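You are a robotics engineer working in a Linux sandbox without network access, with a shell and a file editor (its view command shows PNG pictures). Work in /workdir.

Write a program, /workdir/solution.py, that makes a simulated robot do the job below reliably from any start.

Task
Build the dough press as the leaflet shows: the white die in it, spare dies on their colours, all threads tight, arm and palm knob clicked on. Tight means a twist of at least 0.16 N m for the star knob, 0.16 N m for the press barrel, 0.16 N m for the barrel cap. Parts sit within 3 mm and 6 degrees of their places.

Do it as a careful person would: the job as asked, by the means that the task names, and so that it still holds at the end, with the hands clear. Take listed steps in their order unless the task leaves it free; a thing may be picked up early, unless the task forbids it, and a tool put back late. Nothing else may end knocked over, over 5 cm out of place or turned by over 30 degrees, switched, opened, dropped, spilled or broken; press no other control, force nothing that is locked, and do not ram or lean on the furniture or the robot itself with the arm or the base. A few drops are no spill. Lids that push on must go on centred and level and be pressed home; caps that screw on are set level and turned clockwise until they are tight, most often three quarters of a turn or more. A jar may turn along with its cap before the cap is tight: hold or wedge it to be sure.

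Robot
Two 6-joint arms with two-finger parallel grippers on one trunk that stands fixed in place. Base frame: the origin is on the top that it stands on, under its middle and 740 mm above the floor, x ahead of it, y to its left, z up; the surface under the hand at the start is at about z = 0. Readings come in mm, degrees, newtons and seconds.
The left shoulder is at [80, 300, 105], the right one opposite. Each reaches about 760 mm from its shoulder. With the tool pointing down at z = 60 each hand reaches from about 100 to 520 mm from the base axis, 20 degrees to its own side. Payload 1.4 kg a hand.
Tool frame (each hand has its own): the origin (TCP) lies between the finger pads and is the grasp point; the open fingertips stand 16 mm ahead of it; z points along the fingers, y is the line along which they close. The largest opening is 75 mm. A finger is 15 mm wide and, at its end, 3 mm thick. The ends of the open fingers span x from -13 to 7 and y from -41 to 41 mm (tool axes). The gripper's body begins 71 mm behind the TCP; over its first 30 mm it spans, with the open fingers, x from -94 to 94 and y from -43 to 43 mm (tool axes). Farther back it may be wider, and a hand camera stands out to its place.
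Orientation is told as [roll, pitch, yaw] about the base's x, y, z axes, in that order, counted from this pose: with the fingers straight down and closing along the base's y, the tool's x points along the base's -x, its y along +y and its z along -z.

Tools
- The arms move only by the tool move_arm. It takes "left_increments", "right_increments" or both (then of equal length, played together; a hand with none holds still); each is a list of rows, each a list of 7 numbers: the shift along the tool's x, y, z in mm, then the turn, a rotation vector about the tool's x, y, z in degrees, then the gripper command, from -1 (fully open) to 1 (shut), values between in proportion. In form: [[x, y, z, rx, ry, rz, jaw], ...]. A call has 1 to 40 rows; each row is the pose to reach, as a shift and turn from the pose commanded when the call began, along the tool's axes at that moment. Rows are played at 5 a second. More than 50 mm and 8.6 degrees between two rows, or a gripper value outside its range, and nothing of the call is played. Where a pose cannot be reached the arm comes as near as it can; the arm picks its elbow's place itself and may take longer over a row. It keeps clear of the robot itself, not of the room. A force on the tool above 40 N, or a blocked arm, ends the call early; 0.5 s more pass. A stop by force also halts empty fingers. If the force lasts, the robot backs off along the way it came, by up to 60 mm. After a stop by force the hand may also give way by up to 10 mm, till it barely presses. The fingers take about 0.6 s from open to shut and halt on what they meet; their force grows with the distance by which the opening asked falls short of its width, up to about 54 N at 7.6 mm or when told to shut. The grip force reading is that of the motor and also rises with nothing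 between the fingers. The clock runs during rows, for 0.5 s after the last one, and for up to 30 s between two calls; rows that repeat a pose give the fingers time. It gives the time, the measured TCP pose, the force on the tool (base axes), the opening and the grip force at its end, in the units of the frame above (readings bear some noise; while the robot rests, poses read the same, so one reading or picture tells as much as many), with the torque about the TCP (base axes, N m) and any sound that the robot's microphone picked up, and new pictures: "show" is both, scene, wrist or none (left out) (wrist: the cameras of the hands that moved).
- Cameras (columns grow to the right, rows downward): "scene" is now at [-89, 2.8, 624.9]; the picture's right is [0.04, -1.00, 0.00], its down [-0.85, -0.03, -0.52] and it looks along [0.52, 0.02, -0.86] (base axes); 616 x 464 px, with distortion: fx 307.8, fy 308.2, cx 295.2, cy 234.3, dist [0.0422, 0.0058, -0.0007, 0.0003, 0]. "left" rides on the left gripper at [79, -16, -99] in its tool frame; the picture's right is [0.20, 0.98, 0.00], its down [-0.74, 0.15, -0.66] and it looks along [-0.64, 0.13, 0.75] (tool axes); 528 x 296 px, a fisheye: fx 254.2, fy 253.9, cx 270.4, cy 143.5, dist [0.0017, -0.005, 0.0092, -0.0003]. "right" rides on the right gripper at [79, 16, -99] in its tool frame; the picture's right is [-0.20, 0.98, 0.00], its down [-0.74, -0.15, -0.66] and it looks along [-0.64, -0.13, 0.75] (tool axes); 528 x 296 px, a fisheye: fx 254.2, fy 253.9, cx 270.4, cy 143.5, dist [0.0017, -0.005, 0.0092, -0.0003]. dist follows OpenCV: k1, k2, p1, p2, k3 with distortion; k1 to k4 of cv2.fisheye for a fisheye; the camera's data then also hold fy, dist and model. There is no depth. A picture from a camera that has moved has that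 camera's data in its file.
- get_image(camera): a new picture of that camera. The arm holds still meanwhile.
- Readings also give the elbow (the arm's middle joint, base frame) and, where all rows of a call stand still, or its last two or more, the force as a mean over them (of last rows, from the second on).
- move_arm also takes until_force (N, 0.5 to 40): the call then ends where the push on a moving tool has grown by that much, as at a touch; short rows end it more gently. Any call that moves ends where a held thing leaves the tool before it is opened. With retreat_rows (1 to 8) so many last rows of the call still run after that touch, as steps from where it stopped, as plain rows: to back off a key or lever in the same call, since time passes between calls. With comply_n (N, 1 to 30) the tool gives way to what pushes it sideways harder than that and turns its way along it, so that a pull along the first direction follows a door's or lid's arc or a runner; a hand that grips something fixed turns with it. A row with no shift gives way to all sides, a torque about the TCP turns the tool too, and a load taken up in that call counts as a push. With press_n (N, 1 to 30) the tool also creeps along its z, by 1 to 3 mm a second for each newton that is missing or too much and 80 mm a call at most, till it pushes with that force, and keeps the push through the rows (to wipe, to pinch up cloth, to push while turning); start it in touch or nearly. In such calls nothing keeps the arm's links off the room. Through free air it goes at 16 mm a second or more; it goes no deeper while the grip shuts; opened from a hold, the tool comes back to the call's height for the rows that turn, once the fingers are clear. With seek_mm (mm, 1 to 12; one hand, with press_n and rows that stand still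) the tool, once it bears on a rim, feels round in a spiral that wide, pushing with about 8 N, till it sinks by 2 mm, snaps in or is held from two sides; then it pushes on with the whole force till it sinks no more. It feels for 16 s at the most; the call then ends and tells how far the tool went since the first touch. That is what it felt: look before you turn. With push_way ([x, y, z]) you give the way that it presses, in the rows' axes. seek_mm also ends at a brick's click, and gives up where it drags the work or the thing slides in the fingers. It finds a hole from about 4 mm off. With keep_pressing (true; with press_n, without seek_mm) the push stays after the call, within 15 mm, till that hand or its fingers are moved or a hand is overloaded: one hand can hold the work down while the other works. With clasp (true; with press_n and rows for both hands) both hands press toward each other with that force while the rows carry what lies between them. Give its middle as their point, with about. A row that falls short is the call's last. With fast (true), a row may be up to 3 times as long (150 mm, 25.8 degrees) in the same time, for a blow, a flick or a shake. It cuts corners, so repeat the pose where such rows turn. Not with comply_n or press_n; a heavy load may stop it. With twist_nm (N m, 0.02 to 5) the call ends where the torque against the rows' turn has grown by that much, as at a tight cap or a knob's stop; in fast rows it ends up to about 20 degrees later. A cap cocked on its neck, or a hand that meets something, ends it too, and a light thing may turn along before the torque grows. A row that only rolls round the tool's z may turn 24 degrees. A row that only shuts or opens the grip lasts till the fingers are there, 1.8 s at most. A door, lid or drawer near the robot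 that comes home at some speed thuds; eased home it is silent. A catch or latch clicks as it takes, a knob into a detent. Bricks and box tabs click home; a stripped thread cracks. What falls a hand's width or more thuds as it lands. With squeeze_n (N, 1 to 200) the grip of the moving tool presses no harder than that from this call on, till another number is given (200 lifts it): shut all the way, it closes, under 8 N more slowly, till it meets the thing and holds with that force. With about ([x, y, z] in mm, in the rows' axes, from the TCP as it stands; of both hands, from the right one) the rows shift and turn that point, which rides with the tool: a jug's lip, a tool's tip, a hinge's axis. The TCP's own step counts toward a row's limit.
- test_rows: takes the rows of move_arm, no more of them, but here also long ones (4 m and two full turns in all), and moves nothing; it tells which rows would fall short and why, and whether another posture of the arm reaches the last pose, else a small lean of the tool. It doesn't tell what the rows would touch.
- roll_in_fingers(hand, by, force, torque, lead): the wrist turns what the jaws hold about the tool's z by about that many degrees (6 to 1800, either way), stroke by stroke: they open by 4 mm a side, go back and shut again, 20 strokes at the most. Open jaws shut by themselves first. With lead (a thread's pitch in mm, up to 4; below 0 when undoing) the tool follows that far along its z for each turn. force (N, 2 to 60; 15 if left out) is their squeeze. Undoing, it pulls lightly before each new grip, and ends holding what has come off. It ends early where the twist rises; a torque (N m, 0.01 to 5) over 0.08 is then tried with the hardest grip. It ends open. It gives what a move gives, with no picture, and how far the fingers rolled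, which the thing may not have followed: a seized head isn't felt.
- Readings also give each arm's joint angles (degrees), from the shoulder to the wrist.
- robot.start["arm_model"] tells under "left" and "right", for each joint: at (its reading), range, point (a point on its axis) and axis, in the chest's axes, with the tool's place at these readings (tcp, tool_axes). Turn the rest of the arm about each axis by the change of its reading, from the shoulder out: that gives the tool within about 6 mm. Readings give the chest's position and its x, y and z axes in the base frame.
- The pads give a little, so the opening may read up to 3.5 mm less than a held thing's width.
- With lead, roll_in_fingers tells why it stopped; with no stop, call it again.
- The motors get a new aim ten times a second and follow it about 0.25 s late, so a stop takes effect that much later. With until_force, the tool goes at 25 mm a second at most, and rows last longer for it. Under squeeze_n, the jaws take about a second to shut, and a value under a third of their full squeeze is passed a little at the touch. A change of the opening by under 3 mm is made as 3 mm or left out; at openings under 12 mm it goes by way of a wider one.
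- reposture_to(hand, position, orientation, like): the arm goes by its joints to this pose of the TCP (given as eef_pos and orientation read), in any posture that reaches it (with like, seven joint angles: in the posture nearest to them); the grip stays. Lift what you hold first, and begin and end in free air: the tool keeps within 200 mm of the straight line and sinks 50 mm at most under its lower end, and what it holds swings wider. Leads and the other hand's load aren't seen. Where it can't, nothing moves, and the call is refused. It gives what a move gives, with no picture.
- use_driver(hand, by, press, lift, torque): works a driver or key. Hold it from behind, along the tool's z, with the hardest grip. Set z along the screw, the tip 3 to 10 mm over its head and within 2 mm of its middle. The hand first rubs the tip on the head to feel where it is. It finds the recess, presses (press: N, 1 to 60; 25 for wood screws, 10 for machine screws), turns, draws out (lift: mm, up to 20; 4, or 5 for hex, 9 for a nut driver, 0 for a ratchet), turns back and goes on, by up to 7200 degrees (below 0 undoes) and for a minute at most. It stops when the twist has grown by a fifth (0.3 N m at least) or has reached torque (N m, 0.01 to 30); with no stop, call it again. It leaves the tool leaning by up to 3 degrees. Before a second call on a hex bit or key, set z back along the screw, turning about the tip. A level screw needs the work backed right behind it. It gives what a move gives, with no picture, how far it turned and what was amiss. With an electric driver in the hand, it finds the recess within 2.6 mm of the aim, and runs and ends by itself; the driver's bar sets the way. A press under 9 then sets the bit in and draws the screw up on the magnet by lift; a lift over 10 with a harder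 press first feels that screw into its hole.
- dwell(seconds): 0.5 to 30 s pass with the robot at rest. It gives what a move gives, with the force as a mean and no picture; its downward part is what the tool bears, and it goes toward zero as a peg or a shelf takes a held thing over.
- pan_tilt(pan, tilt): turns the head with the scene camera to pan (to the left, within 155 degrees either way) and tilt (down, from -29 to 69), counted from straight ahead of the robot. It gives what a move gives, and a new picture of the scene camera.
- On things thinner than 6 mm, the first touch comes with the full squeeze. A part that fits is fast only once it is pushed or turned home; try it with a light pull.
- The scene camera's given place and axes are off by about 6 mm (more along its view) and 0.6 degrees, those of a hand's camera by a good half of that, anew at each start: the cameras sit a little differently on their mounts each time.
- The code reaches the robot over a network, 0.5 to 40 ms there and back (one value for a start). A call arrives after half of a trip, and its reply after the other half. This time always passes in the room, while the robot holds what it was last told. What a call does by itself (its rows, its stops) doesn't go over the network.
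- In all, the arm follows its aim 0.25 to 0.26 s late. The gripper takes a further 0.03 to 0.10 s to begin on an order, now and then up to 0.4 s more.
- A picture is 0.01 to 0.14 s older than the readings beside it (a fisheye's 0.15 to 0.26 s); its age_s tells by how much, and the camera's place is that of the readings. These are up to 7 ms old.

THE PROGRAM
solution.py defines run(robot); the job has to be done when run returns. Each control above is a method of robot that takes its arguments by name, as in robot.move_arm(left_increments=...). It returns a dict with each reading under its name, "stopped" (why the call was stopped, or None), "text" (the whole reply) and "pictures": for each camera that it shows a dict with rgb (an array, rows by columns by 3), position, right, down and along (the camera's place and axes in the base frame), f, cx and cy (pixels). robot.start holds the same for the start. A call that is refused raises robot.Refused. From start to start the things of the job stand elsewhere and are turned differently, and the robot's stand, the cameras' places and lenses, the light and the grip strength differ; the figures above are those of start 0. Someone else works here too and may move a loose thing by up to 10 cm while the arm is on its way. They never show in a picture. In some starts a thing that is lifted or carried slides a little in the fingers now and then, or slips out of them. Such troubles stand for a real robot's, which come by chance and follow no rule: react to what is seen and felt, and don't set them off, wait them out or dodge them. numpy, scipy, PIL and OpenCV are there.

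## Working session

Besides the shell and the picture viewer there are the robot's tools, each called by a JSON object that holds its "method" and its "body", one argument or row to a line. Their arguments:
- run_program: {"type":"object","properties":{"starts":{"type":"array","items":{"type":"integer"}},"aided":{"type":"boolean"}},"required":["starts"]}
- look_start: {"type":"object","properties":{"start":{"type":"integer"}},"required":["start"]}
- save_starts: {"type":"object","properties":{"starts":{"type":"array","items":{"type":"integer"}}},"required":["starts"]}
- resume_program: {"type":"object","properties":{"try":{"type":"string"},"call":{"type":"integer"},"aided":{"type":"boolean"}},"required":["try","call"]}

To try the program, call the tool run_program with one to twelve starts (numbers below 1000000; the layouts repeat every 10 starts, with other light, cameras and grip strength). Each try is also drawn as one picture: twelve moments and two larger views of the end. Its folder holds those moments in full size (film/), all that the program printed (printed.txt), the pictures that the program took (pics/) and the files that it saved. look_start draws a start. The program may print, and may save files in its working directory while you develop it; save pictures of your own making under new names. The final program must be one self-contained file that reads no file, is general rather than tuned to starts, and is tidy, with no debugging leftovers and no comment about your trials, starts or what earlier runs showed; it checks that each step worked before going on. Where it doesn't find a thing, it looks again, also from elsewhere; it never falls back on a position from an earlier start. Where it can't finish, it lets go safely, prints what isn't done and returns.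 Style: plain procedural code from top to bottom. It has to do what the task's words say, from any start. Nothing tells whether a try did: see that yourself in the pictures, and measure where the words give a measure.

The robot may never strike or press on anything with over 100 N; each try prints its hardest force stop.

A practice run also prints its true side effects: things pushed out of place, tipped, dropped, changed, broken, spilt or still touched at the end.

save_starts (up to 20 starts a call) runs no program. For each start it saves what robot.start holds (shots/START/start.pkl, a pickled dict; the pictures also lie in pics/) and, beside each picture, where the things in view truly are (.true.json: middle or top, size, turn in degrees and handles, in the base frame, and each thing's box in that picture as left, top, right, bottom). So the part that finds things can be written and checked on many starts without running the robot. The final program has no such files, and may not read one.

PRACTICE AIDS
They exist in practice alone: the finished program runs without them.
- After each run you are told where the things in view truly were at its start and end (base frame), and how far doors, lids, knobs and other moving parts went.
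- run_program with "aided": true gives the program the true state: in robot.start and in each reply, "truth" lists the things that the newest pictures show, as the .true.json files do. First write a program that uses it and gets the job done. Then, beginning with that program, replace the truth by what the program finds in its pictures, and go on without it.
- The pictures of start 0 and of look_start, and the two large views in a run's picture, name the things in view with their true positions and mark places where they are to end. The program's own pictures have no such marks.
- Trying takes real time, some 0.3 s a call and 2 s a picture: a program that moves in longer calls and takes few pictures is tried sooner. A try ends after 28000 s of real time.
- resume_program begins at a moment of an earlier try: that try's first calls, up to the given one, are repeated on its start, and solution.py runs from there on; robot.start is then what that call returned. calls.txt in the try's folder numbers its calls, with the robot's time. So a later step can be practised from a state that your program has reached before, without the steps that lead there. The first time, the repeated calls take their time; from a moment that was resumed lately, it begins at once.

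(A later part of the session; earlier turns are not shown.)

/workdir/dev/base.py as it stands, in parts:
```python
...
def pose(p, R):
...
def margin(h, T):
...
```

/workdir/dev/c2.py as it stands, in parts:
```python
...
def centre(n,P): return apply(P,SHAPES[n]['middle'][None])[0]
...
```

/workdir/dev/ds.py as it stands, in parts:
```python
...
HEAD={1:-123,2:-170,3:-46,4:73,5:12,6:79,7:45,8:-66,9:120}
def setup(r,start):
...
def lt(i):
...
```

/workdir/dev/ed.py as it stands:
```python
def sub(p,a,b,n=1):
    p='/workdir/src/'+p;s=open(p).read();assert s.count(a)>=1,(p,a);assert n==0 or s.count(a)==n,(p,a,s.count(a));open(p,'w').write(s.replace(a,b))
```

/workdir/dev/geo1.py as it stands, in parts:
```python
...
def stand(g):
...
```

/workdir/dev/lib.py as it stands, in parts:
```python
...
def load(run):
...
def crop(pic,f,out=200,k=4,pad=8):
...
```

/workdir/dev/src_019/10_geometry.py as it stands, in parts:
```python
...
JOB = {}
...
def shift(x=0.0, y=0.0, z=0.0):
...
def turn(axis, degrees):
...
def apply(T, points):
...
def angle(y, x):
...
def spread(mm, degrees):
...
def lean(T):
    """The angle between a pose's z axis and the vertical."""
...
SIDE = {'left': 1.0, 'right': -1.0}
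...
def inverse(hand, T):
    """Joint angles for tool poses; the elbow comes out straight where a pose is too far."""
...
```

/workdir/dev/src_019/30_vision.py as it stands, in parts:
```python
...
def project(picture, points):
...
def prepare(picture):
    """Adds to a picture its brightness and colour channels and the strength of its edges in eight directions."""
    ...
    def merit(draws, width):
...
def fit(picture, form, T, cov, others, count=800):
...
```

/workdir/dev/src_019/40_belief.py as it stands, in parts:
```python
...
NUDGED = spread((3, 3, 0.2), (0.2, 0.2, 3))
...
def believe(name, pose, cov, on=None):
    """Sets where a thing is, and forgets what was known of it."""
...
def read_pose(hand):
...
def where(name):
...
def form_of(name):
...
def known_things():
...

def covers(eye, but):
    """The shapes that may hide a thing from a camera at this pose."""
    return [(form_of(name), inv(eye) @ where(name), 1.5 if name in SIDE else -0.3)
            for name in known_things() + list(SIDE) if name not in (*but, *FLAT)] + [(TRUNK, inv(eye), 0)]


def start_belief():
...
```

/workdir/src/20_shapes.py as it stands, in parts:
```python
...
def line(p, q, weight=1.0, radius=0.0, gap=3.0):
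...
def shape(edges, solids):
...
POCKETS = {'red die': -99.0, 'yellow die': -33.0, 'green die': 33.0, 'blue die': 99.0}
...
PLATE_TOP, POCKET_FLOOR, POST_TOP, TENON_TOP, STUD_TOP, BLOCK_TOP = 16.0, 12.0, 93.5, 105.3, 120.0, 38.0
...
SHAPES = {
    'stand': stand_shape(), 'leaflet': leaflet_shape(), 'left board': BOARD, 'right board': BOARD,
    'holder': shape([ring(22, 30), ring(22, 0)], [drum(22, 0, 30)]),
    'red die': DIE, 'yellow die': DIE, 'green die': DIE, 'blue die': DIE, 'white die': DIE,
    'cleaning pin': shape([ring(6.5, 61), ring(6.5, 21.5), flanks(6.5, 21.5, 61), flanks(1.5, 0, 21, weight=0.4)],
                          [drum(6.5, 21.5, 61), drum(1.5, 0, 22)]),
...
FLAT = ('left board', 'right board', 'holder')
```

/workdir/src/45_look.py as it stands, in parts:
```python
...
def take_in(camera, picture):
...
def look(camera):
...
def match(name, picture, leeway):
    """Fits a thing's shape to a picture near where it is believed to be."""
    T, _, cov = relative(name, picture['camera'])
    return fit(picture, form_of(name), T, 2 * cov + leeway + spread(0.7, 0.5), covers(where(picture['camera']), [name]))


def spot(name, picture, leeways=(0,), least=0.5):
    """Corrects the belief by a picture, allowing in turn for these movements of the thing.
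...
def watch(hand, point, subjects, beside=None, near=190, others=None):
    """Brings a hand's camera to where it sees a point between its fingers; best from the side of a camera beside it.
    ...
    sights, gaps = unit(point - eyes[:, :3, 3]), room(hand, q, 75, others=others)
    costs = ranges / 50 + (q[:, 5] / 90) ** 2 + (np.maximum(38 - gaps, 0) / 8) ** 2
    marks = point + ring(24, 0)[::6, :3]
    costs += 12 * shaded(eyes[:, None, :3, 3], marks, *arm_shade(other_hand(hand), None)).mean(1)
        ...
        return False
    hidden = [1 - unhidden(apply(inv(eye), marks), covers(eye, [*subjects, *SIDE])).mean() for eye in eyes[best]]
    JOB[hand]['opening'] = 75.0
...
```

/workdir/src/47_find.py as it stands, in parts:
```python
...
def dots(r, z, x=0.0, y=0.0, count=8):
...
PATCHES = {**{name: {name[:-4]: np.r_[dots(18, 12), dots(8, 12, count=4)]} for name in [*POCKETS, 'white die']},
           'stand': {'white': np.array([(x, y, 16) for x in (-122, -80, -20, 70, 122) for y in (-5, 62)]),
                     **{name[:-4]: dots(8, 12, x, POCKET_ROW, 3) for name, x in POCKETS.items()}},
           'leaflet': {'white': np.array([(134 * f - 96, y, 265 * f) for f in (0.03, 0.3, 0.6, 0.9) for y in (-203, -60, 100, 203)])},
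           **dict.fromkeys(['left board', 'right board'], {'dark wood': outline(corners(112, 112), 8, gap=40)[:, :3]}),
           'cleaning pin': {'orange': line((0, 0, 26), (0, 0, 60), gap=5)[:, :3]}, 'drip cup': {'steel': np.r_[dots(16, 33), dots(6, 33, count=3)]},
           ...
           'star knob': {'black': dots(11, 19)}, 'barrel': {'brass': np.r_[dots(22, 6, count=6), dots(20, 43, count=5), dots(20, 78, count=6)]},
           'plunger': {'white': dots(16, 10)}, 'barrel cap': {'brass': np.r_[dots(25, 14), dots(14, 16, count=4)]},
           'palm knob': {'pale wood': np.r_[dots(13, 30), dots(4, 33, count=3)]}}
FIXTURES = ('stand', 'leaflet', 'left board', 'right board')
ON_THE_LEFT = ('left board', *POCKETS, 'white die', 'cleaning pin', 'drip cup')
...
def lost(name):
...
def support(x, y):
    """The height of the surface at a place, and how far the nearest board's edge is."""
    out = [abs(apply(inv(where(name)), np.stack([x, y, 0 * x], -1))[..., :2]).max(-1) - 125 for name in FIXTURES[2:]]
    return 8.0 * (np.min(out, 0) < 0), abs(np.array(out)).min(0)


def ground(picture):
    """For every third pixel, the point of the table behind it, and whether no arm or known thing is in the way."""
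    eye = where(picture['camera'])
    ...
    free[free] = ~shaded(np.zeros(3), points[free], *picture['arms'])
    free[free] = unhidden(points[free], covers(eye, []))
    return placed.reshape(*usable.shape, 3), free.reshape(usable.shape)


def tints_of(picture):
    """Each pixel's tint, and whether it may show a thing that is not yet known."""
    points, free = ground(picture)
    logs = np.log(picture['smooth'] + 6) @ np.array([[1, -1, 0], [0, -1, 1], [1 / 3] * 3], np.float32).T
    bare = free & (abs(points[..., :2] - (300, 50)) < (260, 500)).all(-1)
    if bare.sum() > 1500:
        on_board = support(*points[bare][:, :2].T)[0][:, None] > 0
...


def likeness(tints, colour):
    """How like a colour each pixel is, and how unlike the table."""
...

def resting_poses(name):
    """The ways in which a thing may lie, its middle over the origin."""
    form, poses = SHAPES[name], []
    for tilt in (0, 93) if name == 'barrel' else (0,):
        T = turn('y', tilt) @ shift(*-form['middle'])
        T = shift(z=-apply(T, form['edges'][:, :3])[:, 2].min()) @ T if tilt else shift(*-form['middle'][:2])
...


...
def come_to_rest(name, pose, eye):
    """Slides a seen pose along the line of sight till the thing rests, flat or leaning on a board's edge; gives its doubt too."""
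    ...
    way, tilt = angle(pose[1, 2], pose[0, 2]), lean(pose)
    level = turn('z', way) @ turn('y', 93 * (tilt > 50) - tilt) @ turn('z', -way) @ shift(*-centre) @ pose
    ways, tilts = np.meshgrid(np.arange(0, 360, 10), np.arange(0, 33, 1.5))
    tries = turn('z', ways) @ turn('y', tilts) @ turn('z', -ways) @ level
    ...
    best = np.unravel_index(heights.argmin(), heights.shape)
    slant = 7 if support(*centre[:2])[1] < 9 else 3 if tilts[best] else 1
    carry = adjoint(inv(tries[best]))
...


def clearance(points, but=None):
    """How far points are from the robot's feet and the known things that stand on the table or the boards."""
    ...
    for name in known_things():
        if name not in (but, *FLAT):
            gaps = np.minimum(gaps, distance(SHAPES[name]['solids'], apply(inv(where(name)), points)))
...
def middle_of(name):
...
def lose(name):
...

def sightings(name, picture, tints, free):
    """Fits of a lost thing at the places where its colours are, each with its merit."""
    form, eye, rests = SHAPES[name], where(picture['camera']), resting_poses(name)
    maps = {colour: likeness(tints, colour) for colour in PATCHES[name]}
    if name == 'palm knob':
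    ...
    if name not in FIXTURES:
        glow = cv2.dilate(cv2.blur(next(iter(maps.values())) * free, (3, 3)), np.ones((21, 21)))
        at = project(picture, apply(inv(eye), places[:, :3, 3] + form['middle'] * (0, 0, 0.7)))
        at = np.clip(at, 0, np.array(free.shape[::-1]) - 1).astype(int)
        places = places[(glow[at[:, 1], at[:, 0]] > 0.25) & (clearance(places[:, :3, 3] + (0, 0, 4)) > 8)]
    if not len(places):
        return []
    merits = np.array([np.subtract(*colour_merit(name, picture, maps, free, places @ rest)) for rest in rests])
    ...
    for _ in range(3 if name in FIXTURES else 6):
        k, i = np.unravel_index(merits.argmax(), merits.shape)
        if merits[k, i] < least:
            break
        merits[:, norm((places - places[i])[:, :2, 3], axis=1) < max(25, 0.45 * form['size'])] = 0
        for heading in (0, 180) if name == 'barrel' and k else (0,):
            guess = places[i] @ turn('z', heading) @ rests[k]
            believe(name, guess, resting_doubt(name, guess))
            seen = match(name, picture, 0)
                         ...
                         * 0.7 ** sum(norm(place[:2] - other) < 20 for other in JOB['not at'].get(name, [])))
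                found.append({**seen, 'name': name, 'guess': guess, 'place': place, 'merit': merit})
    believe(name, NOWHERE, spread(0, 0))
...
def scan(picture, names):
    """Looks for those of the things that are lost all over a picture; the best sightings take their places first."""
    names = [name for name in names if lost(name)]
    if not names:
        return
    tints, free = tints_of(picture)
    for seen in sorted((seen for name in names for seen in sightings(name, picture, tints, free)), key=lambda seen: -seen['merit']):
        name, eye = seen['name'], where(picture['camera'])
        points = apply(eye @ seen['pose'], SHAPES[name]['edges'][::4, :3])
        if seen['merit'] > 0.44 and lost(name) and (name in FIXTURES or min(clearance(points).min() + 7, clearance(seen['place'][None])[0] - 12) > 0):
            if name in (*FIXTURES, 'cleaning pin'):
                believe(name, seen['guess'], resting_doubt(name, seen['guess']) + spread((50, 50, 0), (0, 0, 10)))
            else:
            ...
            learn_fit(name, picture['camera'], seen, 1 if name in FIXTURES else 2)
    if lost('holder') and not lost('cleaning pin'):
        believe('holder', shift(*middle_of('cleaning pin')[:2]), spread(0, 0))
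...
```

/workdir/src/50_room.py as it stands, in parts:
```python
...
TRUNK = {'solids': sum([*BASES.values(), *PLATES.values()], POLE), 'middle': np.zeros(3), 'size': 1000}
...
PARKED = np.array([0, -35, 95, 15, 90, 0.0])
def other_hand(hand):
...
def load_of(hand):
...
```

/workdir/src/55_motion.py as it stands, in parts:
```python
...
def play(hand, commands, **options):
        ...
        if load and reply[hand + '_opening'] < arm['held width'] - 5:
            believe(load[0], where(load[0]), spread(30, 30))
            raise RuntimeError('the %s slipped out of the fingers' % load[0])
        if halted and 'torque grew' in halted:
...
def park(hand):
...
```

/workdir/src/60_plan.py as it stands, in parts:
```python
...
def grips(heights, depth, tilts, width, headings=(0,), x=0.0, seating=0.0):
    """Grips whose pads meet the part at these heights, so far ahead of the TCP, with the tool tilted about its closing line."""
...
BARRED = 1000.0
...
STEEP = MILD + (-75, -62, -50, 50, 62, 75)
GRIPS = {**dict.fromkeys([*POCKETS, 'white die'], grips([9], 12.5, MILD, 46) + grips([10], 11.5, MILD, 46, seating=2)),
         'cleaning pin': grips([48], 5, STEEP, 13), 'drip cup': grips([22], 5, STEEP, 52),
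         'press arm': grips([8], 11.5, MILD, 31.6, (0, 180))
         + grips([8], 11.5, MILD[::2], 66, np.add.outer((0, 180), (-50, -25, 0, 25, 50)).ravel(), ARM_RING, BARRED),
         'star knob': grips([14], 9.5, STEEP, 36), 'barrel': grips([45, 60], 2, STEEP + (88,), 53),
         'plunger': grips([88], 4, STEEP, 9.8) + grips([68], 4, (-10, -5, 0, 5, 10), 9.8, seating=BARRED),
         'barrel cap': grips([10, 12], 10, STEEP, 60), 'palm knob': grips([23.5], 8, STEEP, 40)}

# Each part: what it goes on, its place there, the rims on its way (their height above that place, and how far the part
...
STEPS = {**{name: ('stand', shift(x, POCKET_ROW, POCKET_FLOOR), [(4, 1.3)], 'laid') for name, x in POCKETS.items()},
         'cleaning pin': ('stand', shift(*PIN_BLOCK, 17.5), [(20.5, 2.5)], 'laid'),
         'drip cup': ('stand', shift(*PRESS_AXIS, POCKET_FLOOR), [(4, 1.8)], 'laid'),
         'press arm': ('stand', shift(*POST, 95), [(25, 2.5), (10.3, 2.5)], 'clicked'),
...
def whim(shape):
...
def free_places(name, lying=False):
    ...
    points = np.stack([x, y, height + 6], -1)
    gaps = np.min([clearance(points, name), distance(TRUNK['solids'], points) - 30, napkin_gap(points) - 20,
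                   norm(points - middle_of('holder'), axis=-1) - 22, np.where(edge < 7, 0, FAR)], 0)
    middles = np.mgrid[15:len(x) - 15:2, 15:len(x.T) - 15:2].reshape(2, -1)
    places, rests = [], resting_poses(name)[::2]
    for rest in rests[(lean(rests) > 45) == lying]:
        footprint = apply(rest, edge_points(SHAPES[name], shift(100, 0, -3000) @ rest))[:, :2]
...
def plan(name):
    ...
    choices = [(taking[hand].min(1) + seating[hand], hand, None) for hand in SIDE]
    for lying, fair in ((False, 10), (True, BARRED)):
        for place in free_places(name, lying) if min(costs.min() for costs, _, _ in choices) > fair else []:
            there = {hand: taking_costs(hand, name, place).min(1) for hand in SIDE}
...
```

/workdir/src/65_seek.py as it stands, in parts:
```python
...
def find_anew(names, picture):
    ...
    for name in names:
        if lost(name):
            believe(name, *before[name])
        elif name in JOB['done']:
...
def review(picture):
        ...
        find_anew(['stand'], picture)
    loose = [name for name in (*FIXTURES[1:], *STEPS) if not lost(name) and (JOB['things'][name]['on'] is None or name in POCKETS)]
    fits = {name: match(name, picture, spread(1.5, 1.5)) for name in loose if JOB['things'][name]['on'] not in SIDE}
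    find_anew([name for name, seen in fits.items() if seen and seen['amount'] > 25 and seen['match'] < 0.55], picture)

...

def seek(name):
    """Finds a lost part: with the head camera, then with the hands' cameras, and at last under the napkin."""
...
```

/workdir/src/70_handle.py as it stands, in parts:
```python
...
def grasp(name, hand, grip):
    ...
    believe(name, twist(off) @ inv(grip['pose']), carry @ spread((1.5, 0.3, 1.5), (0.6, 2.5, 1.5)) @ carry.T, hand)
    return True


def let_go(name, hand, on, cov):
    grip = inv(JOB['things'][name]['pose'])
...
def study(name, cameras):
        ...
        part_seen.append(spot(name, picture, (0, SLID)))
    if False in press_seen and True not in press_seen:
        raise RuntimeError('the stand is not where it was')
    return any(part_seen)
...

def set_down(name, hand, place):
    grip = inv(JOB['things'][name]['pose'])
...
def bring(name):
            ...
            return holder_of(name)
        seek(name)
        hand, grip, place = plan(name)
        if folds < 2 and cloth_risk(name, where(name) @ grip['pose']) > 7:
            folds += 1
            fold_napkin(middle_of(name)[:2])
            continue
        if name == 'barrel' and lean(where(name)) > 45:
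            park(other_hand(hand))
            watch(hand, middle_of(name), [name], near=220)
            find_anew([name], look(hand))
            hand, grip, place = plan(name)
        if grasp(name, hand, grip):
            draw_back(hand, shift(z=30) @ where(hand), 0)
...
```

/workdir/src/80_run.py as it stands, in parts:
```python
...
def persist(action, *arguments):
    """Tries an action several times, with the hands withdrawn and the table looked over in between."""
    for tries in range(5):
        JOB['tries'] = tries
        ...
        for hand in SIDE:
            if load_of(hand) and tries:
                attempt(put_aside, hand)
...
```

```bash
cd /workdir; cp -r src dev/src_022; cd dev; cat > e5.py <<'E'
from ed import sub
# A1
sub('40_belief.py','''def covers(eye, but):
    """The shapes that may hide a thing from a camera at this pose."""
    return [(form_of(name), inv(eye) @ where(name), 1.5 if name in SIDE else -0.3)
            for name in known_things() + list(SIDE) if name not in (*but, *FLAT)] + [(TRUNK, inv(eye), 0)]
''','''def loose(name):
    return name in STEPS and JOB['things'][name]['on'] is None


def covers(eye, but, margin=-0.3):
    """The shapes that may hide a thing from a camera at this pose; loose parts are grown by the margin."""
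    return [(form_of(name), inv(eye) @ where(name), 1.5 if name in SIDE else margin if loose(name) else -0.3)
            for name in known_things() + list(SIDE) if name not in (*but, *FLAT)] + [(TRUNK, inv(eye), 0)]
''')
sub('65_seek.py','''    loose = [name for name in (*FIXTURES[1:], *STEPS) if not lost(name) and (JOB['things'][name]['on'] is None or name in POCKETS)]
    fits = {name: match(name, picture, spread(1.5, 1.5)) for name in loose if JOB['things'][name]['on'] not in SIDE}
''','''    movable = [name for name in known_things() if loose(name) or name in (*FIXTURES[1:], *POCKETS) and not holder_of(name)]
    fits = {name: match(name, picture, spread(1.5, 1.5)) for name in movable}
''')
sub('45_look.py','''    return fit(picture, form_of(name), T, 2 * cov + leeway + spread(0.7, 0.5), covers(where(picture['camera']), [name]))
''','''    others = covers(where(picture['camera']), [name], -0.3 if loose(name) else 8)
    return fit(picture, form_of(name), T, 2 * cov + leeway + spread(0.7, 0.5), others)
''')
sub('45_look.py','''covers(eye, [*subjects, *SIDE])).mean()''','''covers(eye, [*subjects, *SIDE], 12)).mean()''')
# A3
sub('45_look.py','''            return True
    return False
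''','''            return True
        least = np.clip(found['match'] + 0.12, least, least + 0.12)
    return False
''')
# A2
sub('70_handle.py','''    if False in press_seen and True not in press_seen:
''','''    if False in press_seen and True not in press_seen and not spot('stand', look('scene'), (0, NUDGED)):
''')
# B
sub('47_find.py',"""'plunger': {'white': dots(16, 10)},""","""'plunger': {'white': dots(16, 10)},""")
sub('47_find.py','''FIXTURES = (''','''RESTS = {'cleaning pin': (0, 90), 'drip cup': (0, 90), 'star knob': (0, 90), 'barrel': (0, 93), 'plunger': (0, 100),
         'palm knob': (0, 65, 90)}
FIXTURES = (''')
sub('47_find.py','''    """The height of the surface at a place, and how far the nearest board's edge is."""
    out = [abs(apply(inv(where(name)), np.stack([x, y, 0 * x], -1))[..., :2]).max(-1) - 125 for name in FIXTURES[2:]]
    return 8.0 * (np.min(out, 0) < 0), abs(np.array(out)).min(0)
''','''    """The height of the surface at a place, and how far the nearest edge of a board or of the stand's plate is."""
    stand, *boards = ((abs(apply(inv(where(name)), np.stack([x, y, 0 * x], -1))[..., :2]) - half).max(-1)
                      for name, half in (('stand', (134, 74)), ('left board', 125), ('right board', 125)))
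    return np.where(stand < 0, PLATE_TOP, 8.0 * (np.min(boards, 0) < 0)), abs(np.array([stand, *boards])).min(0)
''')
sub('47_find.py','''def ground(picture):
    """For every third pixel, the point of the table behind it, and whether no arm or known thing is in the way."""''','''def ground(picture, but=()):
    """For every third pixel, the point of the table behind it, and whether no arm or known thing but these is in the way."""''')
sub('47_find.py','covers(eye, []))','covers(eye, but))')
sub('47_find.py','''def tints_of(picture):''','''def tints_of(picture, but=()):''')
sub('47_find.py','''    points, free = ground(picture)
    logs''','''    points, free = ground(picture, but)
    logs''')
sub('47_find.py','''    if bare.sum() > 1500:''','''    if bare.sum() > 1500 and not but:''')
sub('47_find.py','''def resting_poses(name):
    """The ways in which a thing may lie, its middle over the origin."""
    form, poses = SHAPES[name], []
    for tilt in (0, 93) if name == 'barrel' else (0,):
''','''def strayed(name):
    """Whether a part has gone from where it was; it may then have fallen over, or on to the stand."""
    return name in STEPS and name in JOB['last']


def resting_poses(name):
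    """The ways in which a thing may lie, its middle over the origin."""
    form, poses = SHAPES[name], []
    for tilt in RESTS[name] if name == 'barrel' or name in RESTS and strayed(name) else (0,):
''')
sub('47_find.py','''    level = turn('z', way) @ turn('y', 93 * (tilt > 50) - tilt) @ turn('z', -way) @ shift(*-centre) @ pose
''','''    rest = min(RESTS.get(name, (0,)), key=lambda rest: abs(rest - tilt))
    level = turn('z', way) @ turn('y', rest - tilt) @ turn('z', -way) @ shift(*-centre) @ pose
''')
sub('47_find.py','''def clearance(points, but=None):''','''def clearance(points, but=()):''')
sub('47_find.py','''        if name not in (but, *FLAT):''','''        if name not in (*but, *FLAT):''')
sub('60_plan.py','clearance(points, name)','clearance(points, [name])')
sub('47_find.py','''def sightings(name, picture, tints, free):
    """Fits of a lost thing at the places where its colours are, each with its merit."""
    form, eye, rests = SHAPES[name], where(picture['camera']), resting_poses(name)
''','''def sightings(name, picture):
    """Fits of a lost thing at the places where its colours are, each with its merit."""
    form, eye, rests, under = SHAPES[name], where(picture['camera']), resting_poses(name), ['stand'] * strayed(name)
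    tints, free = tints_of(picture, under)
''')
sub('47_find.py','''        glow = cv2.dilate(cv2.blur(next(iter(maps.values())) * free, (3, 3)), np.ones((21, 21)))
        at = project(picture, apply(inv(eye), places[:, :3, 3] + form['middle'] * (0, 0, 0.7)))
        at = np.clip(at, 0, np.array(free.shape[::-1]) - 1).astype(int)
        places = places[(glow[at[:, 1], at[:, 0]] > 0.25) & (clearance(places[:, :3, 3] + (0, 0, 4)) > 8)]
''','''        glow = cv2.dilate(cv2.blur(next(iter(maps.values())) * free, (3, 3)), np.ones((21, 21)))
        patch = apply(rests, next(iter(PATCHES[name].values()))).mean(1)
        at = project(picture, apply(inv(eye), places[:, None, :3, 3] + patch[::2]))
        at = np.clip(at, 0, np.array(free.shape[::-1]) - 1).astype(int)
        places = places[(glow[at[..., 1], at[..., 0]].max(1) > 0.25) & (clearance(places[:, :3, 3] + (0, 0, 4), under) > 8)]
''')
sub('47_find.py','''        k, i = np.unravel_index(merits.argmax(), merits.shape)
        if merits[k, i] < least:
            break
        merits[:, norm((places - places[i])[:, :2, 3], axis=1) < max(25, 0.45 * form['size'])] = 0
        for heading in (0, 180) if name == 'barrel' and k else (0,):
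            guess = places[i] @ turn('z', heading) @ rests[k]
''','''        if merits.max() < least:
            break
        around = norm((places - places[merits.max(0).argmax()])[:, :2, 3], axis=1) < max(25, 0.45 * form['size'])
        here, merits = merits * around, merits * ~around
        for k in np.flatnonzero(here.max(1) >= here.max() * (0.75 if lean(rests[-1]) else 1)):
            i = here[k].argmax()
            guess = places[i] @ rests[k]
''')
sub('47_find.py',"""'guess': guess, 'place': place, 'merit': merit})""","""'guess': guess, 'place': place, 'merit': merit, 'under': under})""")
sub('47_find.py','''    names = [name for name in names if lost(name)]
    if not names:
        return
    tints, free = tints_of(picture)
    for seen in sorted((seen for name in names for seen in sightings(name, picture, tints, free)), key=lambda seen: -seen['merit']):
        name, eye = seen['name'], where(picture['camera'])
        points = apply(eye @ seen['pose'], SHAPES[name]['edges'][::4, :3])
        if seen['merit'] > 0.44 and lost(name) and (name in FIXTURES or min(clearance(points).min() + 7, clearance(seen['place'][None])[0] - 12) > 0):
            if name in (*FIXTURES, 'cleaning pin'):
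''','''    found = [seen for name in names if lost(name) for seen in sightings(name, picture)]
    for seen in sorted((seen for seen in found if seen['merit'] > 0.44), key=lambda seen: -seen['merit']):
        name, eye = seen['name'], where(picture['camera'])
        gaps = clearance(np.r_[[seen['place']], apply(eye @ seen['pose'], SHAPES[name]['edges'][::4, :3])], seen['under'])
        if lost(name) and (name in FIXTURES or gaps[0] > 12 and gaps.min() > -7):
            if name in FIXTURES or name == 'cleaning pin' and not lean(seen['guess']):
''')
sub('47_find.py',"""    if lost('holder') and not lost('cleaning pin'):""","""    if lost('holder') and not lost('cleaning pin'):""")
E
python3 e5.py; cat > r2.py <<'E'
import sys,glob
from ds import *
if len(sys.argv)>1:
    for _f in sorted(glob.glob('/workdir/dev/%s/*.py'%sys.argv[1])): exec(compile(open(_f).read(),_f,'exec'),vars(sys.modules['lib']))
import lib
SV,ST,LTS=pickle.load(open('/tmp/ds.pkl','rb'))
for i in range(10):
    t0=time.process_time()
    for j,(s,c,st,r,p,Tp) in enumerate([d for d in SV if d[1]=='scene'][2*i:2*i+2]):
        if j==0:
            J=lib.JOB;J.clear();J.update(reading=st);lib.start_belief();J['reading']=r
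            for h in SIDE: J[h]['motors']=J[h]['command']=J[h]['seen at']=inverse(h,lib.read_pose(h))
        pic=lib.take_in(c,p);lib.look_over(pic)
    L=lt(i);o=[]
    for n in STEPS:
        if lib.lost(n): o.append(n+' LOST');continue
        if n not in L: o.append(n+' ?');continue
        t=L[n];c=apply(lib.where(n),np.array([[53.5*(n=='press arm'),0,t['size'][2]/2]]))[0];e=norm((c-t['centre'])[:2]);dt=lean(lib.where(n))-t.get('tilt',0)
        if e>11 or abs(dt)>7: o.append('%s %.0f/%.0f'%(n,e,dt))
    B=lib.where('barrel')
    print(i,o,'barrel head',round(angle(B[1,2],B[0,2])),HEAD.get(i),'%.1fs'%(time.process_time()-t0),list(lib.JOB['last']),flush=True)
E
export OMP_NUM_THREADS=1; (python3 r2.py src_022 > /tmp/o1.txt &) ; python3 r2.py; sleep 3; cat /tmp/o1.txt
```

```text
0 ['green die LOST', 'drip cup LOST'] barrel head -152 None 23.4s []
1 ['green die LOST', 'drip cup LOST', 'barrel cap LOST'] barrel head -123 -123 29.6s []
2 ['yellow die LOST', 'green die LOST', 'blue die LOST', 'cleaning pin LOST', 'palm knob 7/7'] barrel head -166 -170 28.9s []
3 ['blue die LOST'] barrel head -46 -46 30.0s []
4 ['green die LOST', 'drip cup LOST'] barrel head 72 73 29.3s []
5 [] barrel head 12 12 24.3s []
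6 ['blue die LOST', 'white die LOST', 'palm knob LOST'] barrel head 79 79 31.3s []
7 ['red die LOST', 'blue die LOST', 'plunger 14/13'] barrel head 41 45 31.8s []
8 ['red die LOST', 'blue die LOST', 'drip cup LOST', 'star knob 8/-17'] barrel head -66 -66 31.4s []
9 ['drip cup LOST'] barrel head 118 120 30.7s []
0 ['green die LOST', 'drip cup LOST'] barrel head -152 None 11.9s []
1 ['green die LOST', 'drip cup LOST', 'barrel cap LOST'] barrel head -123 -123 12.6s []
2 ['yellow die LOST', 'green die LOST', 'blue die LOST', 'cleaning pin LOST', 'palm knob 7/7'] barrel head -166 -170 11.8s []
3 ['blue die LOST', 'barrel 26/-3'] barrel head 44 -46 12.5s []
4 ['green die LOST', 'drip cup LOST'] barrel head 72 73 13.5s []
5 [] barrel head 14 12 11.5s []
6 ['blue die LOST', 'white die LOST', 'palm knob LOST'] barrel head 79 79 12.7s []
7 ['red die LOST', 'blue die LOST', 'plunger 14/13'] barrel head 41 45 12.4s []
8 ['red die LOST', 'blue die LOST', 'drip cup LOST', 'star knob 8/-17'] barrel head -66 -66 12.5s []
9 ['drip cup LOST'] barrel head 118 120 12.1s []
```

```bash
cd /workdir/dev; cat > e6.py <<'E'
from ed import sub
sub('47_find.py','''def sightings(name, picture):
    """Fits of a lost thing at the places where its colours are, each with its merit."""
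    form, eye, rests, under = SHAPES[name], where(picture['camera']), resting_poses(name), ['stand'] * strayed(name)
    tints, free = tints_of(picture, under)
''','''def sightings(name, picture, tints, free):
    """Fits of a lost thing at the places where its colours are, each with its merit."""
    form, eye, rests, under = SHAPES[name], where(picture['camera']), resting_poses(name), ['stand'] * strayed(name)
''')
sub('47_find.py','''    found = [seen for name in names if lost(name) for seen in sightings(name, picture)]
''','''    names = [name for name in names if lost(name)]
    tinted = {stray: tints_of(picture, ['stand'] * stray) for stray in set(map(strayed, names))}
    found = [seen for name in names for seen in sightings(name, picture, *tinted[strayed(name)])]
''')
E
python3 e6.py; sed -i "s/            for h in SIDE: J\[h\]\['motors'\].*/            for h in SIDE: J[h]['motors']=J[h]['command']=J[h]['seen at']=np.array(np.delete(r[h+'_joint angles'],2)) if len(r[h+'_joint angles'])==7 else inverse(h,lib.read_pose(h))/" r2.py; python3 - <<'E'
import pickle
SV,ST,L=pickle.load(open('/tmp/ds.pkl','rb'))
from ds import *
s,c,st,r,p,Tp=[d for d in SV if d[1]=='scene'][0]
print(r['left_joint angles'],r['left_eef_pos']);setup(r,st);print(JOB['left']['motors'],inverse('left',read_pose('left')))
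E
export OMP_NUM_THREADS=1; (python3 r2.py src_022 > /tmp/o1.txt &) ; python3 r2.py; sleep 1; cat /tmp/o1.txt
```

```text
[-1.2, -44.9, 0.0, 75.0, 61.4, 89.0, 0.4] [203.9, 299.6, 483.7]
[ -1.2 -44.9  75.   61.4  89.    0.4] [ 178.23  -21.67   78.55  211.57   91.58 -179.64]
0 [] barrel head -155 None 16.6s []
1 [] barrel head -123 -123 19.9s []
2 ['green die 12/0', 'blue die 14/15', 'cleaning pin 8/10'] barrel head -166 -170 18.8s []
3 [] barrel head -46 -46 19.5s []
4 ['green die LOST'] barrel head 72 73 24.4s []
5 [] barrel head 12 12 18.1s []
6 ['white die ?'] barrel head 79 79 24.8s []
7 [] barrel head 41 45 21.5s []
8 ['star knob 7/-24'] barrel head -66 -66 20.5s []
9 [] barrel head 118 120 22.0s []
0 [] barrel head -155 None 10.1s []
1 [] barrel head -123 -123 10.8s []
2 ['green die 12/0', 'blue die 14/15', 'cleaning pin 8/10'] barrel head -166 -170 10.4s []
3 [] barrel head -46 -46 11.2s []
4 ['green die LOST'] barrel head 72 73 12.3s []
5 [] barrel head 14 12 11.0s []
6 ['white die ?'] barrel head 79 79 12.7s []
7 [] barrel head 41 45 12.4s []
8 ['star knob 7/-24'] barrel head -66 -66 12.0s []
9 [] barrel head 119 120 11.7s []
```

```bash
cd /workdir/dev; cat > e7.py <<'E'
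from ed import sub
sub('47_find.py','''def resting_poses(name):
    """The ways in which a thing may lie, its middle over the origin."""
    form, poses = SHAPES[name], []
    for tilt in RESTS[name] if name == 'barrel' or name in RESTS and strayed(name) else (0,):
''','''def resting_poses(name, lying):
    """The ways in which a thing may stand, and perhaps lie, its middle over the origin."""
    form, poses = SHAPES[name], []
    for tilt in RESTS.get(name, (0,)) if lying else (0,):
''')
sub('47_find.py','''    form, eye, rests, under = SHAPES[name], where(picture['camera']), resting_poses(name), ['stand'] * strayed(name)
''','''    form, eye, under = SHAPES[name], where(picture['camera']), ['stand'] * strayed(name)
    rests = resting_poses(name, name == 'barrel' or strayed(name))
''')
sub('60_plan.py','''resting_poses(name)[::2]
    for rest in rests[(lean(rests) > 45) == lying]:''','''resting_poses(name, lying)[::2]
    for rest in rests[(lean(rests) > 80) == lying]:''')
sub('60_plan.py','''    for lying, fair in ((False, 10), (True, BARRED)):
''','''    for lying, fair in [(False, 10)] * (name != 'cleaning pin') + [(True, BARRED)]:
''')
sub('60_plan.py',"""'cleaning pin': grips([48], 5, STEEP, 13), 'drip cup': grips([22], 5, STEEP, 52),
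""","""'cleaning pin': grips([48], 5, STEEP, 13) + grips([48], 13, ACROSS_AXIS, 13, seating=2),
         'drip cup': grips([22], 5, STEEP, 52),
""")
sub('60_plan.py',"""         'plunger': grips([88], 4, STEEP, 9.8) + grips([68], 4, (-10, -5, 0, 5, 10), 9.8, seating=BARRED),
""","""         'plunger': grips([88], 4, STEEP, 9.8) + grips([68], 4, (-10, -5, 0, 5, 10), 9.8, seating=BARRED)
         + grips([88], 11, ACROSS_AXIS, 9.8, seating=2),
""")
sub('60_plan.py','''GRIPS = {''','''ACROSS_AXIS = (-88, -75, -68, -62, -55, 55, 62, 68, 75, 88)
GRIPS = {''')
sub('55_motion.py','''            believe(load[0], where(load[0]), spread(30, 30))
''','''            note_fall(load[0])
''')
sub('70_handle.py','''def set_down(name''','''def note_fall(name):
    """A part that left the fingers over its seat has dropped on to that; elsewhere it has to be looked for."""
    parent, seat, rims, fastening = STEPS[name]
    if norm(offset(name)[:2]) > 6:
        lose(name)
    else:
        height = 0 if fastening == 'laid' else min(offset(name)[2], rims[-1][0] - 2)
        believe(name, seat @ shift(z=height), spread((2, 2, 5), 4), parent)


def set_down(name''')
sub('70_handle.py','''        seek(name)
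        hand, grip, place = plan(name)
''','''        seek(name)
        if strayed(name) or lean(where(name)) > 45:
            look_closely(name)
        hand, grip, place = plan(name)
''')
sub('70_handle.py','''        if name == 'barrel' and lean(where(name)) > 45:
            park(other_hand(hand))
            watch(hand, middle_of(name), [name], near=220)
            find_anew([name], look(hand))
            hand, grip, place = plan(name)
''','')
sub('65_seek.py','''def seek(name):''','''def look_closely(name):
    """Has a hand's camera tell which way round a part lies."""
    hand = 'left' if middle_of(name)[1] > 0 else 'right'
    park(other_hand(hand))
    if watch(hand, middle_of(name), [name], near=220):
        find_anew([name], look(hand))
    JOB['last'].pop(name, None)


def seek(name):''')
sub('65_seek.py','''        if lost(name):
            believe(name, *before[name])''','''        if lost(name) or name in JOB['done'] and norm(offset(name)[:2]) < 12:
            believe(name, *before[name])''')
sub('80_run.py','''    for tries in range(5):''','''    for tries in range(6):''')
sub('80_run.py','''            if load_of(hand) and tries:''','''            if load_of(hand) and tries > 1:''')
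E
python3 e7.py; cat > r3.py <<'E'
from lib import *
def virtual(name): 
    parent,seat=STEPS[name][:2];return (where('stand') if parent=='stand' else virtual(parent))@seat
for run,name,ns in (('022_start223','plunger',(505,506,510,511,512)),('022_start220','cleaning pin',(180,182))):
    for n in ns:
        J,r,p,T=pickle.load(open(f'../runs/{run}/v{n}.pkl','rb'));t=T[name]
        JOB.clear();JOB.update(J);JOB['reading']=r;JOB['tries']=0
        if name=='cleaning pin' and n==180: JOB['things'][name]['on']=None
        lose(name);JOB['last'][name]=np.array(t['centre'][:2])+60
        pic={**prepare(p),'camera':p['camera'],'arms':p['arms']};t0=time.time()
        S=sorted(sightings(name,pic,*tints_of(pic,['stand'])),key=lambda s:-s['merit'])
        print(n,p['camera'],len(S),[(round(s['merit'],2),round(s['match'],2),s['place'][:2].round().tolist(),round(lean(s['guess']))) for s in S[:3]],'%.1fs'%(time.time()-t0))
        scan(pic,[name])
        if not lost(name):
            print('   ',middle_of(name),lean(where(name)),t['centre'],t['tilt'])
            if n in(505,180):
              for h in SIDE: JOB[h]['motors']=JOB[h]['command']=PARKED.copy()
              h,g,pl=plan(name);G=g['pose'];print('   plan',h,round(angle(np.hypot(G[0,2],G[1,2]),-G[2,2])),g['depth'],pl,handling_costs(h,name,where(name),G[None],30),seating_costs(h,name,G[None]).min())
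E
OMP_NUM_THREADS=1 python3 r3.py
```

```text
505 scene camera 42 [(np.float64(0.53), np.float64(0.62), [185.0, -220.0], 100), (np.float64(0.48), np.float64(0.63), [190.0, -230.0], 100), (np.float64(0.46), np.float64(0.63), [185.0, -215.0], 100)] 4.6s
    [ 178.97 -216.37   19.45] 116.6798287622159 [177.0, -220.0, 19.0] 104Traceback (most recent call last):
  File "/workdir/dev/r3.py", line 18, in <module>
    h,g,pl=plan(name);G=g['pose'];print('   plan',h,round(angle(np.hypot(G[0,2],G[1,2]),-G[2,2])),g['depth'],pl,handling_costs(h,name,where(name),G[None],30),seating_costs(h,name,G[None]).min())
           ~~~~^^^^^^
  File "/workdir/src/60_plan.py", line 164, in plan
    raise RuntimeError('found no grip for the %s' % name)
RuntimeError: found no grip for the plunger
```

```bash
cd /workdir/dev; cat > r3.py <<'E'
from lib import *
ims=[]
for run,name,ns in (('022_start223','plunger',(505,506,511,512)),('022_start220','cleaning pin',(180,182))):
    for n in ns:
        J,r,p,T=pickle.load(open(f'../runs/{run}/v{n}.pkl','rb'));t=T[name]
        JOB.clear();JOB.update(J);JOB['reading']=r;JOB['tries']=0
        lose(name);JOB['last'][name]=np.array(t['centre'][:2])+60
        pic={**prepare(p),'camera':p['camera'],'arms':p['arms']};t0=time.time()
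        S=sorted(sightings(name,pic,*tints_of(pic,['stand'])),key=lambda s:-s['merit']);eye=where(p['camera'])
        print(n,p['camera'],len(S),[('%.2f %.2f'%(s['merit'],s['match']),s['place'][:2].round().tolist(),round(lean(s['guess'])),round(lean(eye@s['pose']))) for s in S[:3]],'%.1fs'%(time.time()-t0))
        ims.append(crop(pic,S[0],300,6))
        print('   rest',lean(come_to_rest(name,eye@S[0]['pose'],eye[:3,3])[0]))
        scan(pic,[name])
        if not lost(name):
            print('   ',middle_of(name),lean(where(name)),t['centre'],t['tilt'])
            if n in(506,180):
              for h in SIDE: JOB[h]['motors']=JOB[h]['command']=PARKED.copy()
              try: h,g,pl=plan(name);G=g['pose'];print('   plan',h,round(angle(np.hypot(G[0,2],G[1,2]),-G[2,2])),g['depth'],pl,handling_costs(h,name,where(name),G[None],30),seating_costs(h,name,G[None]).min())
              except RuntimeError as e: print(e)
cv2.imwrite('/tmp/a.png',np.hstack(ims))
E
OMP_NUM_THREADS=1 python3 r3.py
```

```text
505 scene camera 42 [('0.53 0.62', [185.0, -220.0], 100, 116), ('0.48 0.63', [190.0, -230.0], 100, 116), ('0.46 0.63', [185.0, -215.0], 100, 116)] 4.8s
   rest 104.34292376690958
    [ 178.97 -216.37   19.45] 116.6798287622159 [177.0, -220.0, 19.0] 104
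506 scene camera 40 [('0.70 0.76', [190.0, -230.0], 100, 116), ('0.66 0.76', [185.0, -215.0], 100, 116), ('0.62 0.65', [190.0, -215.0], 100, 98)] 4.6s
   rest 103.97591951146035
    [ 179.83 -219.13   18.36] 115.87318119988255 [177.0, -220.0, 19.0] 104
found no grip for the plunger
511 scene camera 38 [('0.33 0.38', [425.0, 45.0], 100, 101), ('0.31 0.46', [450.0, -15.0], 100, 106), ('0.28 0.33', [425.0, -25.0], 100, 113)] 4.5s
   rest 99.7028184482896
512 scene camera 43 [('0.46 0.54', [480.0, -175.0], 100, 97), ('0.38 0.50', [425.0, 45.0], 100, 106), ('0.36 0.42', [425.0, -5.0], 100, 110)] 5.0s
   rest 99.72565381292404
180 left camera 27 [('0.88 0.89', [260.0, 295.0], 90, 91), ('0.88 0.89', [255.0, 290.0], 90, 91), ('0.87 0.88', [255.0, 295.0], 90, 91)] 1.8s
   rest 88.59283222243535
    [262.69 300.13  15.3 ] 90.5995986890332 [263.0, 302.0, 15.0] 90
   plan left 62 13 None [13.16] 3.682236363777186
182 scene camera 28 [('0.77 0.81', [250.0, 285.0], 0, 15), ('0.76 0.81', [245.0, 280.0], 0, 15), ('0.50 0.76', [260.0, 305.0], 90, 90)] 1.9s
   rest 31.5
    [251.14 289.68  37.81] 15.16871432106285 [263.0, 302.0, 15.0] 90
```

View /tmp/a.png

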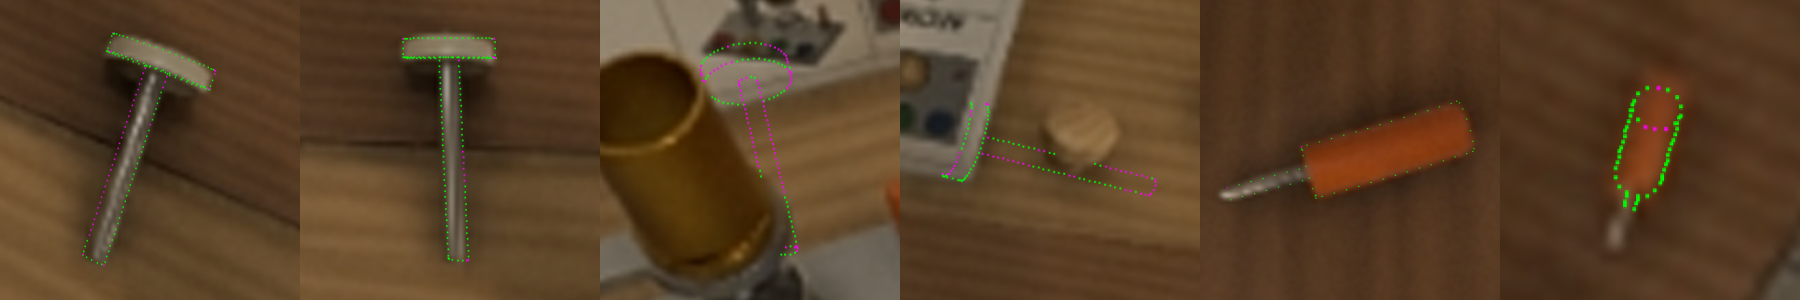

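```bash
cd /workdir/dev; cat > r4.py <<'E'
from lib import *
for run,name,ns in (('022_start223','plunger',(505,506,510,511,512)),):
    for n in ns:
        J,r,p,T=pickle.load(open(f'../runs/{run}/v{n}.pkl','rb'));t=T[name]
        JOB.clear();JOB.update(J);JOB['reading']=r;JOB['tries']=0
        lose(name);pic={**prepare(p),'camera':p['camera'],'arms':p['arms']};tints,free=tints_of(pic,['stand'])
        P=shift(179.5,-218,19)@turn('z',-160)@turn('y',104)@shift(z=-57.5)
        if n==505:
            for s in sorted(sightings(name,pic,tints,free),key=lambda s:-s['merit'])[:1]: Q=where(p['camera'])@s['pose'];hd=angle(Q[1,2],Q[0,2]);print(hd)
        P=shift(179.5,-218,19)@turn('z',hd)@turn('y',104)@shift(z=-57.5)
        for c,pts in (('white',dots(16,10)),('white',dots(16,5)),('white',dots(20,5)),('steel',line((0,0,25),(0,0,110),gap=10)[:,:3])):
            u=np.round(project(pic,apply(inv(where(p['camera']))@P,pts))).astype(int)
            print(n,c,np.median(tints[u[:,1],u[:,0]],0),likeness(tints,c)[u[:,1],u[:,0]].round(1),free[u[:,1],u[:,0]].mean())
E
OMP_NUM_THREADS=1 python3 r4.py
```

```text
-178.59834786612493
505 white [-0.14  0.24 -0.07] [0.  0.4 0.3 1.  1.  0.9 0.8 0. ] 1.0
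505 white [-0.16  0.25  0.25] [0.  0.8 1.  1.  1.  1.  0.9 0.8] 1.0
505 white [-0.16  0.24  0.2 ] [0.  0.8 1.  1.  1.  0.9 0.8 0.4] 1.0
505 steel [-0.18  0.32  0.13] [0.9 0.8 0.7 0.6 0.9 0.9 0.9 0.9] 1.0
506 white [-0.11  0.19 -0.38] [0.  0.2 0.1 0.9 1.  0.8 0.  0. ] 1.0
506 white [-0.16  0.26  0.29] [0.8 0.9 1.  1.  1.  1.  0.9 0.9] 1.0
506 white [-0.16  0.26  0.21] [0.8 0.9 1.  1.  1.  0.9 0.2 0.8] 1.0
506 steel [-0.17  0.31  0.11] [0.5 0.8 0.9 0.9 0.9 0.9 0.9 0.9] 1.0
510 white [-0.13  0.21 -0.23] [0.  0.2 0.1 0.9 1.  0.6 0.5 0. ] 1.0
510 white [-0.17  0.26  0.26] [0.6 1.  1.  1.  1.  1.  0.9 0.9] 1.0
510 white [-0.15  0.23  0.14] [0.  0.3 1.  1.  1.  0.9 0.5 0.2] 1.0
510 steel [-0.18  0.31  0.1 ] [1.  0.8 0.7 0.6 0.9 0.9 0.9 0.9] 1.0
511 white [-0.12  0.19 -0.36] [0.  0.1 0.2 1.  1.  0.9 0.  0. ] 1.0
511 white [-0.17  0.27  0.28] [0.4 1.  1.  1.  1.  1.  0.9 0.8] 1.0
511 white [-0.16  0.26  0.19] [0.  0.9 1.  1.  1.  1.  0.6 0.3] 1.0
511 steel [-0.15  0.29  0.07] [0.6 0.9 0.8 0.9 0.9 0.8 0.4 0.8] 1.0
512 white [-0.12  0.21 -0.33] [0.  0.2 0.1 1.  1.  1.  0.2 0. ] 1.0
512 white [-0.17  0.27  0.27] [0.5 1.  1.  1.  1.  1.  0.9 0.9] 1.0
512 white [-0.15  0.25  0.17] [0.4 0.4 1.  1.  1.  1.  0.6 0.7] 1.0
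512 steel [-0.17  0.32  0.09] [0.9 0.9 0.4 0.8 0.9 0.9 0.9 0.9] 1.0
```

```bash
cd /workdir/dev; python3 - <<'E'
from ed import sub
sub('47_find.py',"""           'plunger': {'white': dots(16, 10)}, 'barrel cap'""","""           'plunger': {'white': dots(16, 6), 'steel': line((0, 0, 25), (0, 0, 110), gap=10)[:, :3]},
           'barrel cap'""")
sub('47_find.py',"""    slant = 7 if support(*centre[:2])[1] < 9 else""","""    slant = min(7, 250 / form['size']) if support(*centre[:2])[1] < 9 else""")
sub('45_look.py',"""(np.maximum(38 - gaps, 0) / 8) ** 2
""","""(np.maximum(38 - gaps, 0) / 8) ** 2 + whim(len(q)) / 2
""")
E
export OMP_NUM_THREADS=1; (python3 r2.py > /tmp/o1.txt &); python3 r3.py; sleep 170; cat /tmp/o1.txt
```

```text
505 scene camera 34 [('0.57 0.62', [185.0, -215.0], 100, 116), ('0.43 0.66', [310.0, 25.0], 100, 93), ('0.40 0.60', [315.0, 25.0], 100, 96)] 4.3s
   rest 104.38949149924565
    [ 178.95 -215.53   19.35] 115.5654841404672 [177.0, -220.0, 19.0] 104
506 scene camera 28 [('0.71 0.76', [185.0, -215.0], 100, 116), ('0.71 0.75', [185.0, -215.0], 100, 116), ('0.38 0.49', [300.0, 25.0], 100, 96)] 3.8s
   rest 104.35149806727821
    [ 178.72 -216.88   19.24] 115.1961382473764 [177.0, -220.0, 19.0] 104
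found no grip for the plunger
511 scene camera 36 [('0.70 0.73', [185.0, -215.0], 100, 117), ('0.69 0.72', [185.0, -215.0], 100, 117), ('0.48 0.61', [465.0, -75.0], 100, 94)] 4.2s
   rest 104.34551848298153
    [ 179.6  -217.37   19.15] 115.77191883462577 [177.0, -220.0, 19.0] 104
512 scene camera 35 [('0.40 0.66', [320.0, 20.0], 100, 93), ('0.37 0.59', [330.0, 20.0], 100, 95), ('0.35 0.49', [335.0, 35.0], 100, 141)] 4.2s
   rest 99.74773953062476
180 left camera 27 [('0.88 0.89', [260.0, 295.0], 90, 91), ('0.88 0.89', [255.0, 290.0], 90, 91), ('0.87 0.88', [255.0, 295.0], 90, 91)] 1.6s
   rest 88.59283222243535
    [262.69 300.13  15.3 ] 90.5995986890332 [263.0, 302.0, 15.0] 90
   plan left 62 13 None [13.16] 3.682236363777186
182 scene camera 28 [('0.77 0.81', [250.0, 285.0], 0, 15), ('0.76 0.81', [245.0, 280.0], 0, 15), ('0.50 0.76', [260.0, 305.0], 90, 90)] 1.8s
   rest 31.5
    [251.14 289.68  37.81] 15.16871432106285 [263.0, 302.0, 15.0] 90
0 [] barrel head -155 None 16.8s []
1 [] barrel head -123 -123 21.0s []
2 ['green die 12/0', 'blue die 14/15', 'cleaning pin 8/10'] barrel head -166 -170 17.8s []
3 [] barrel head -46 -46 18.5s []
4 ['green die LOST'] barrel head 72 73 21.4s []
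5 [] barrel head 12 12 16.1s []
6 ['white die ?'] barrel head 79 79 20.9s []
7 [] barrel head 41 45 20.1s []
8 ['star knob 7/-24'] barrel head -66 -66 19.4s []
9 [] barrel head 118 120 21.1s []
```

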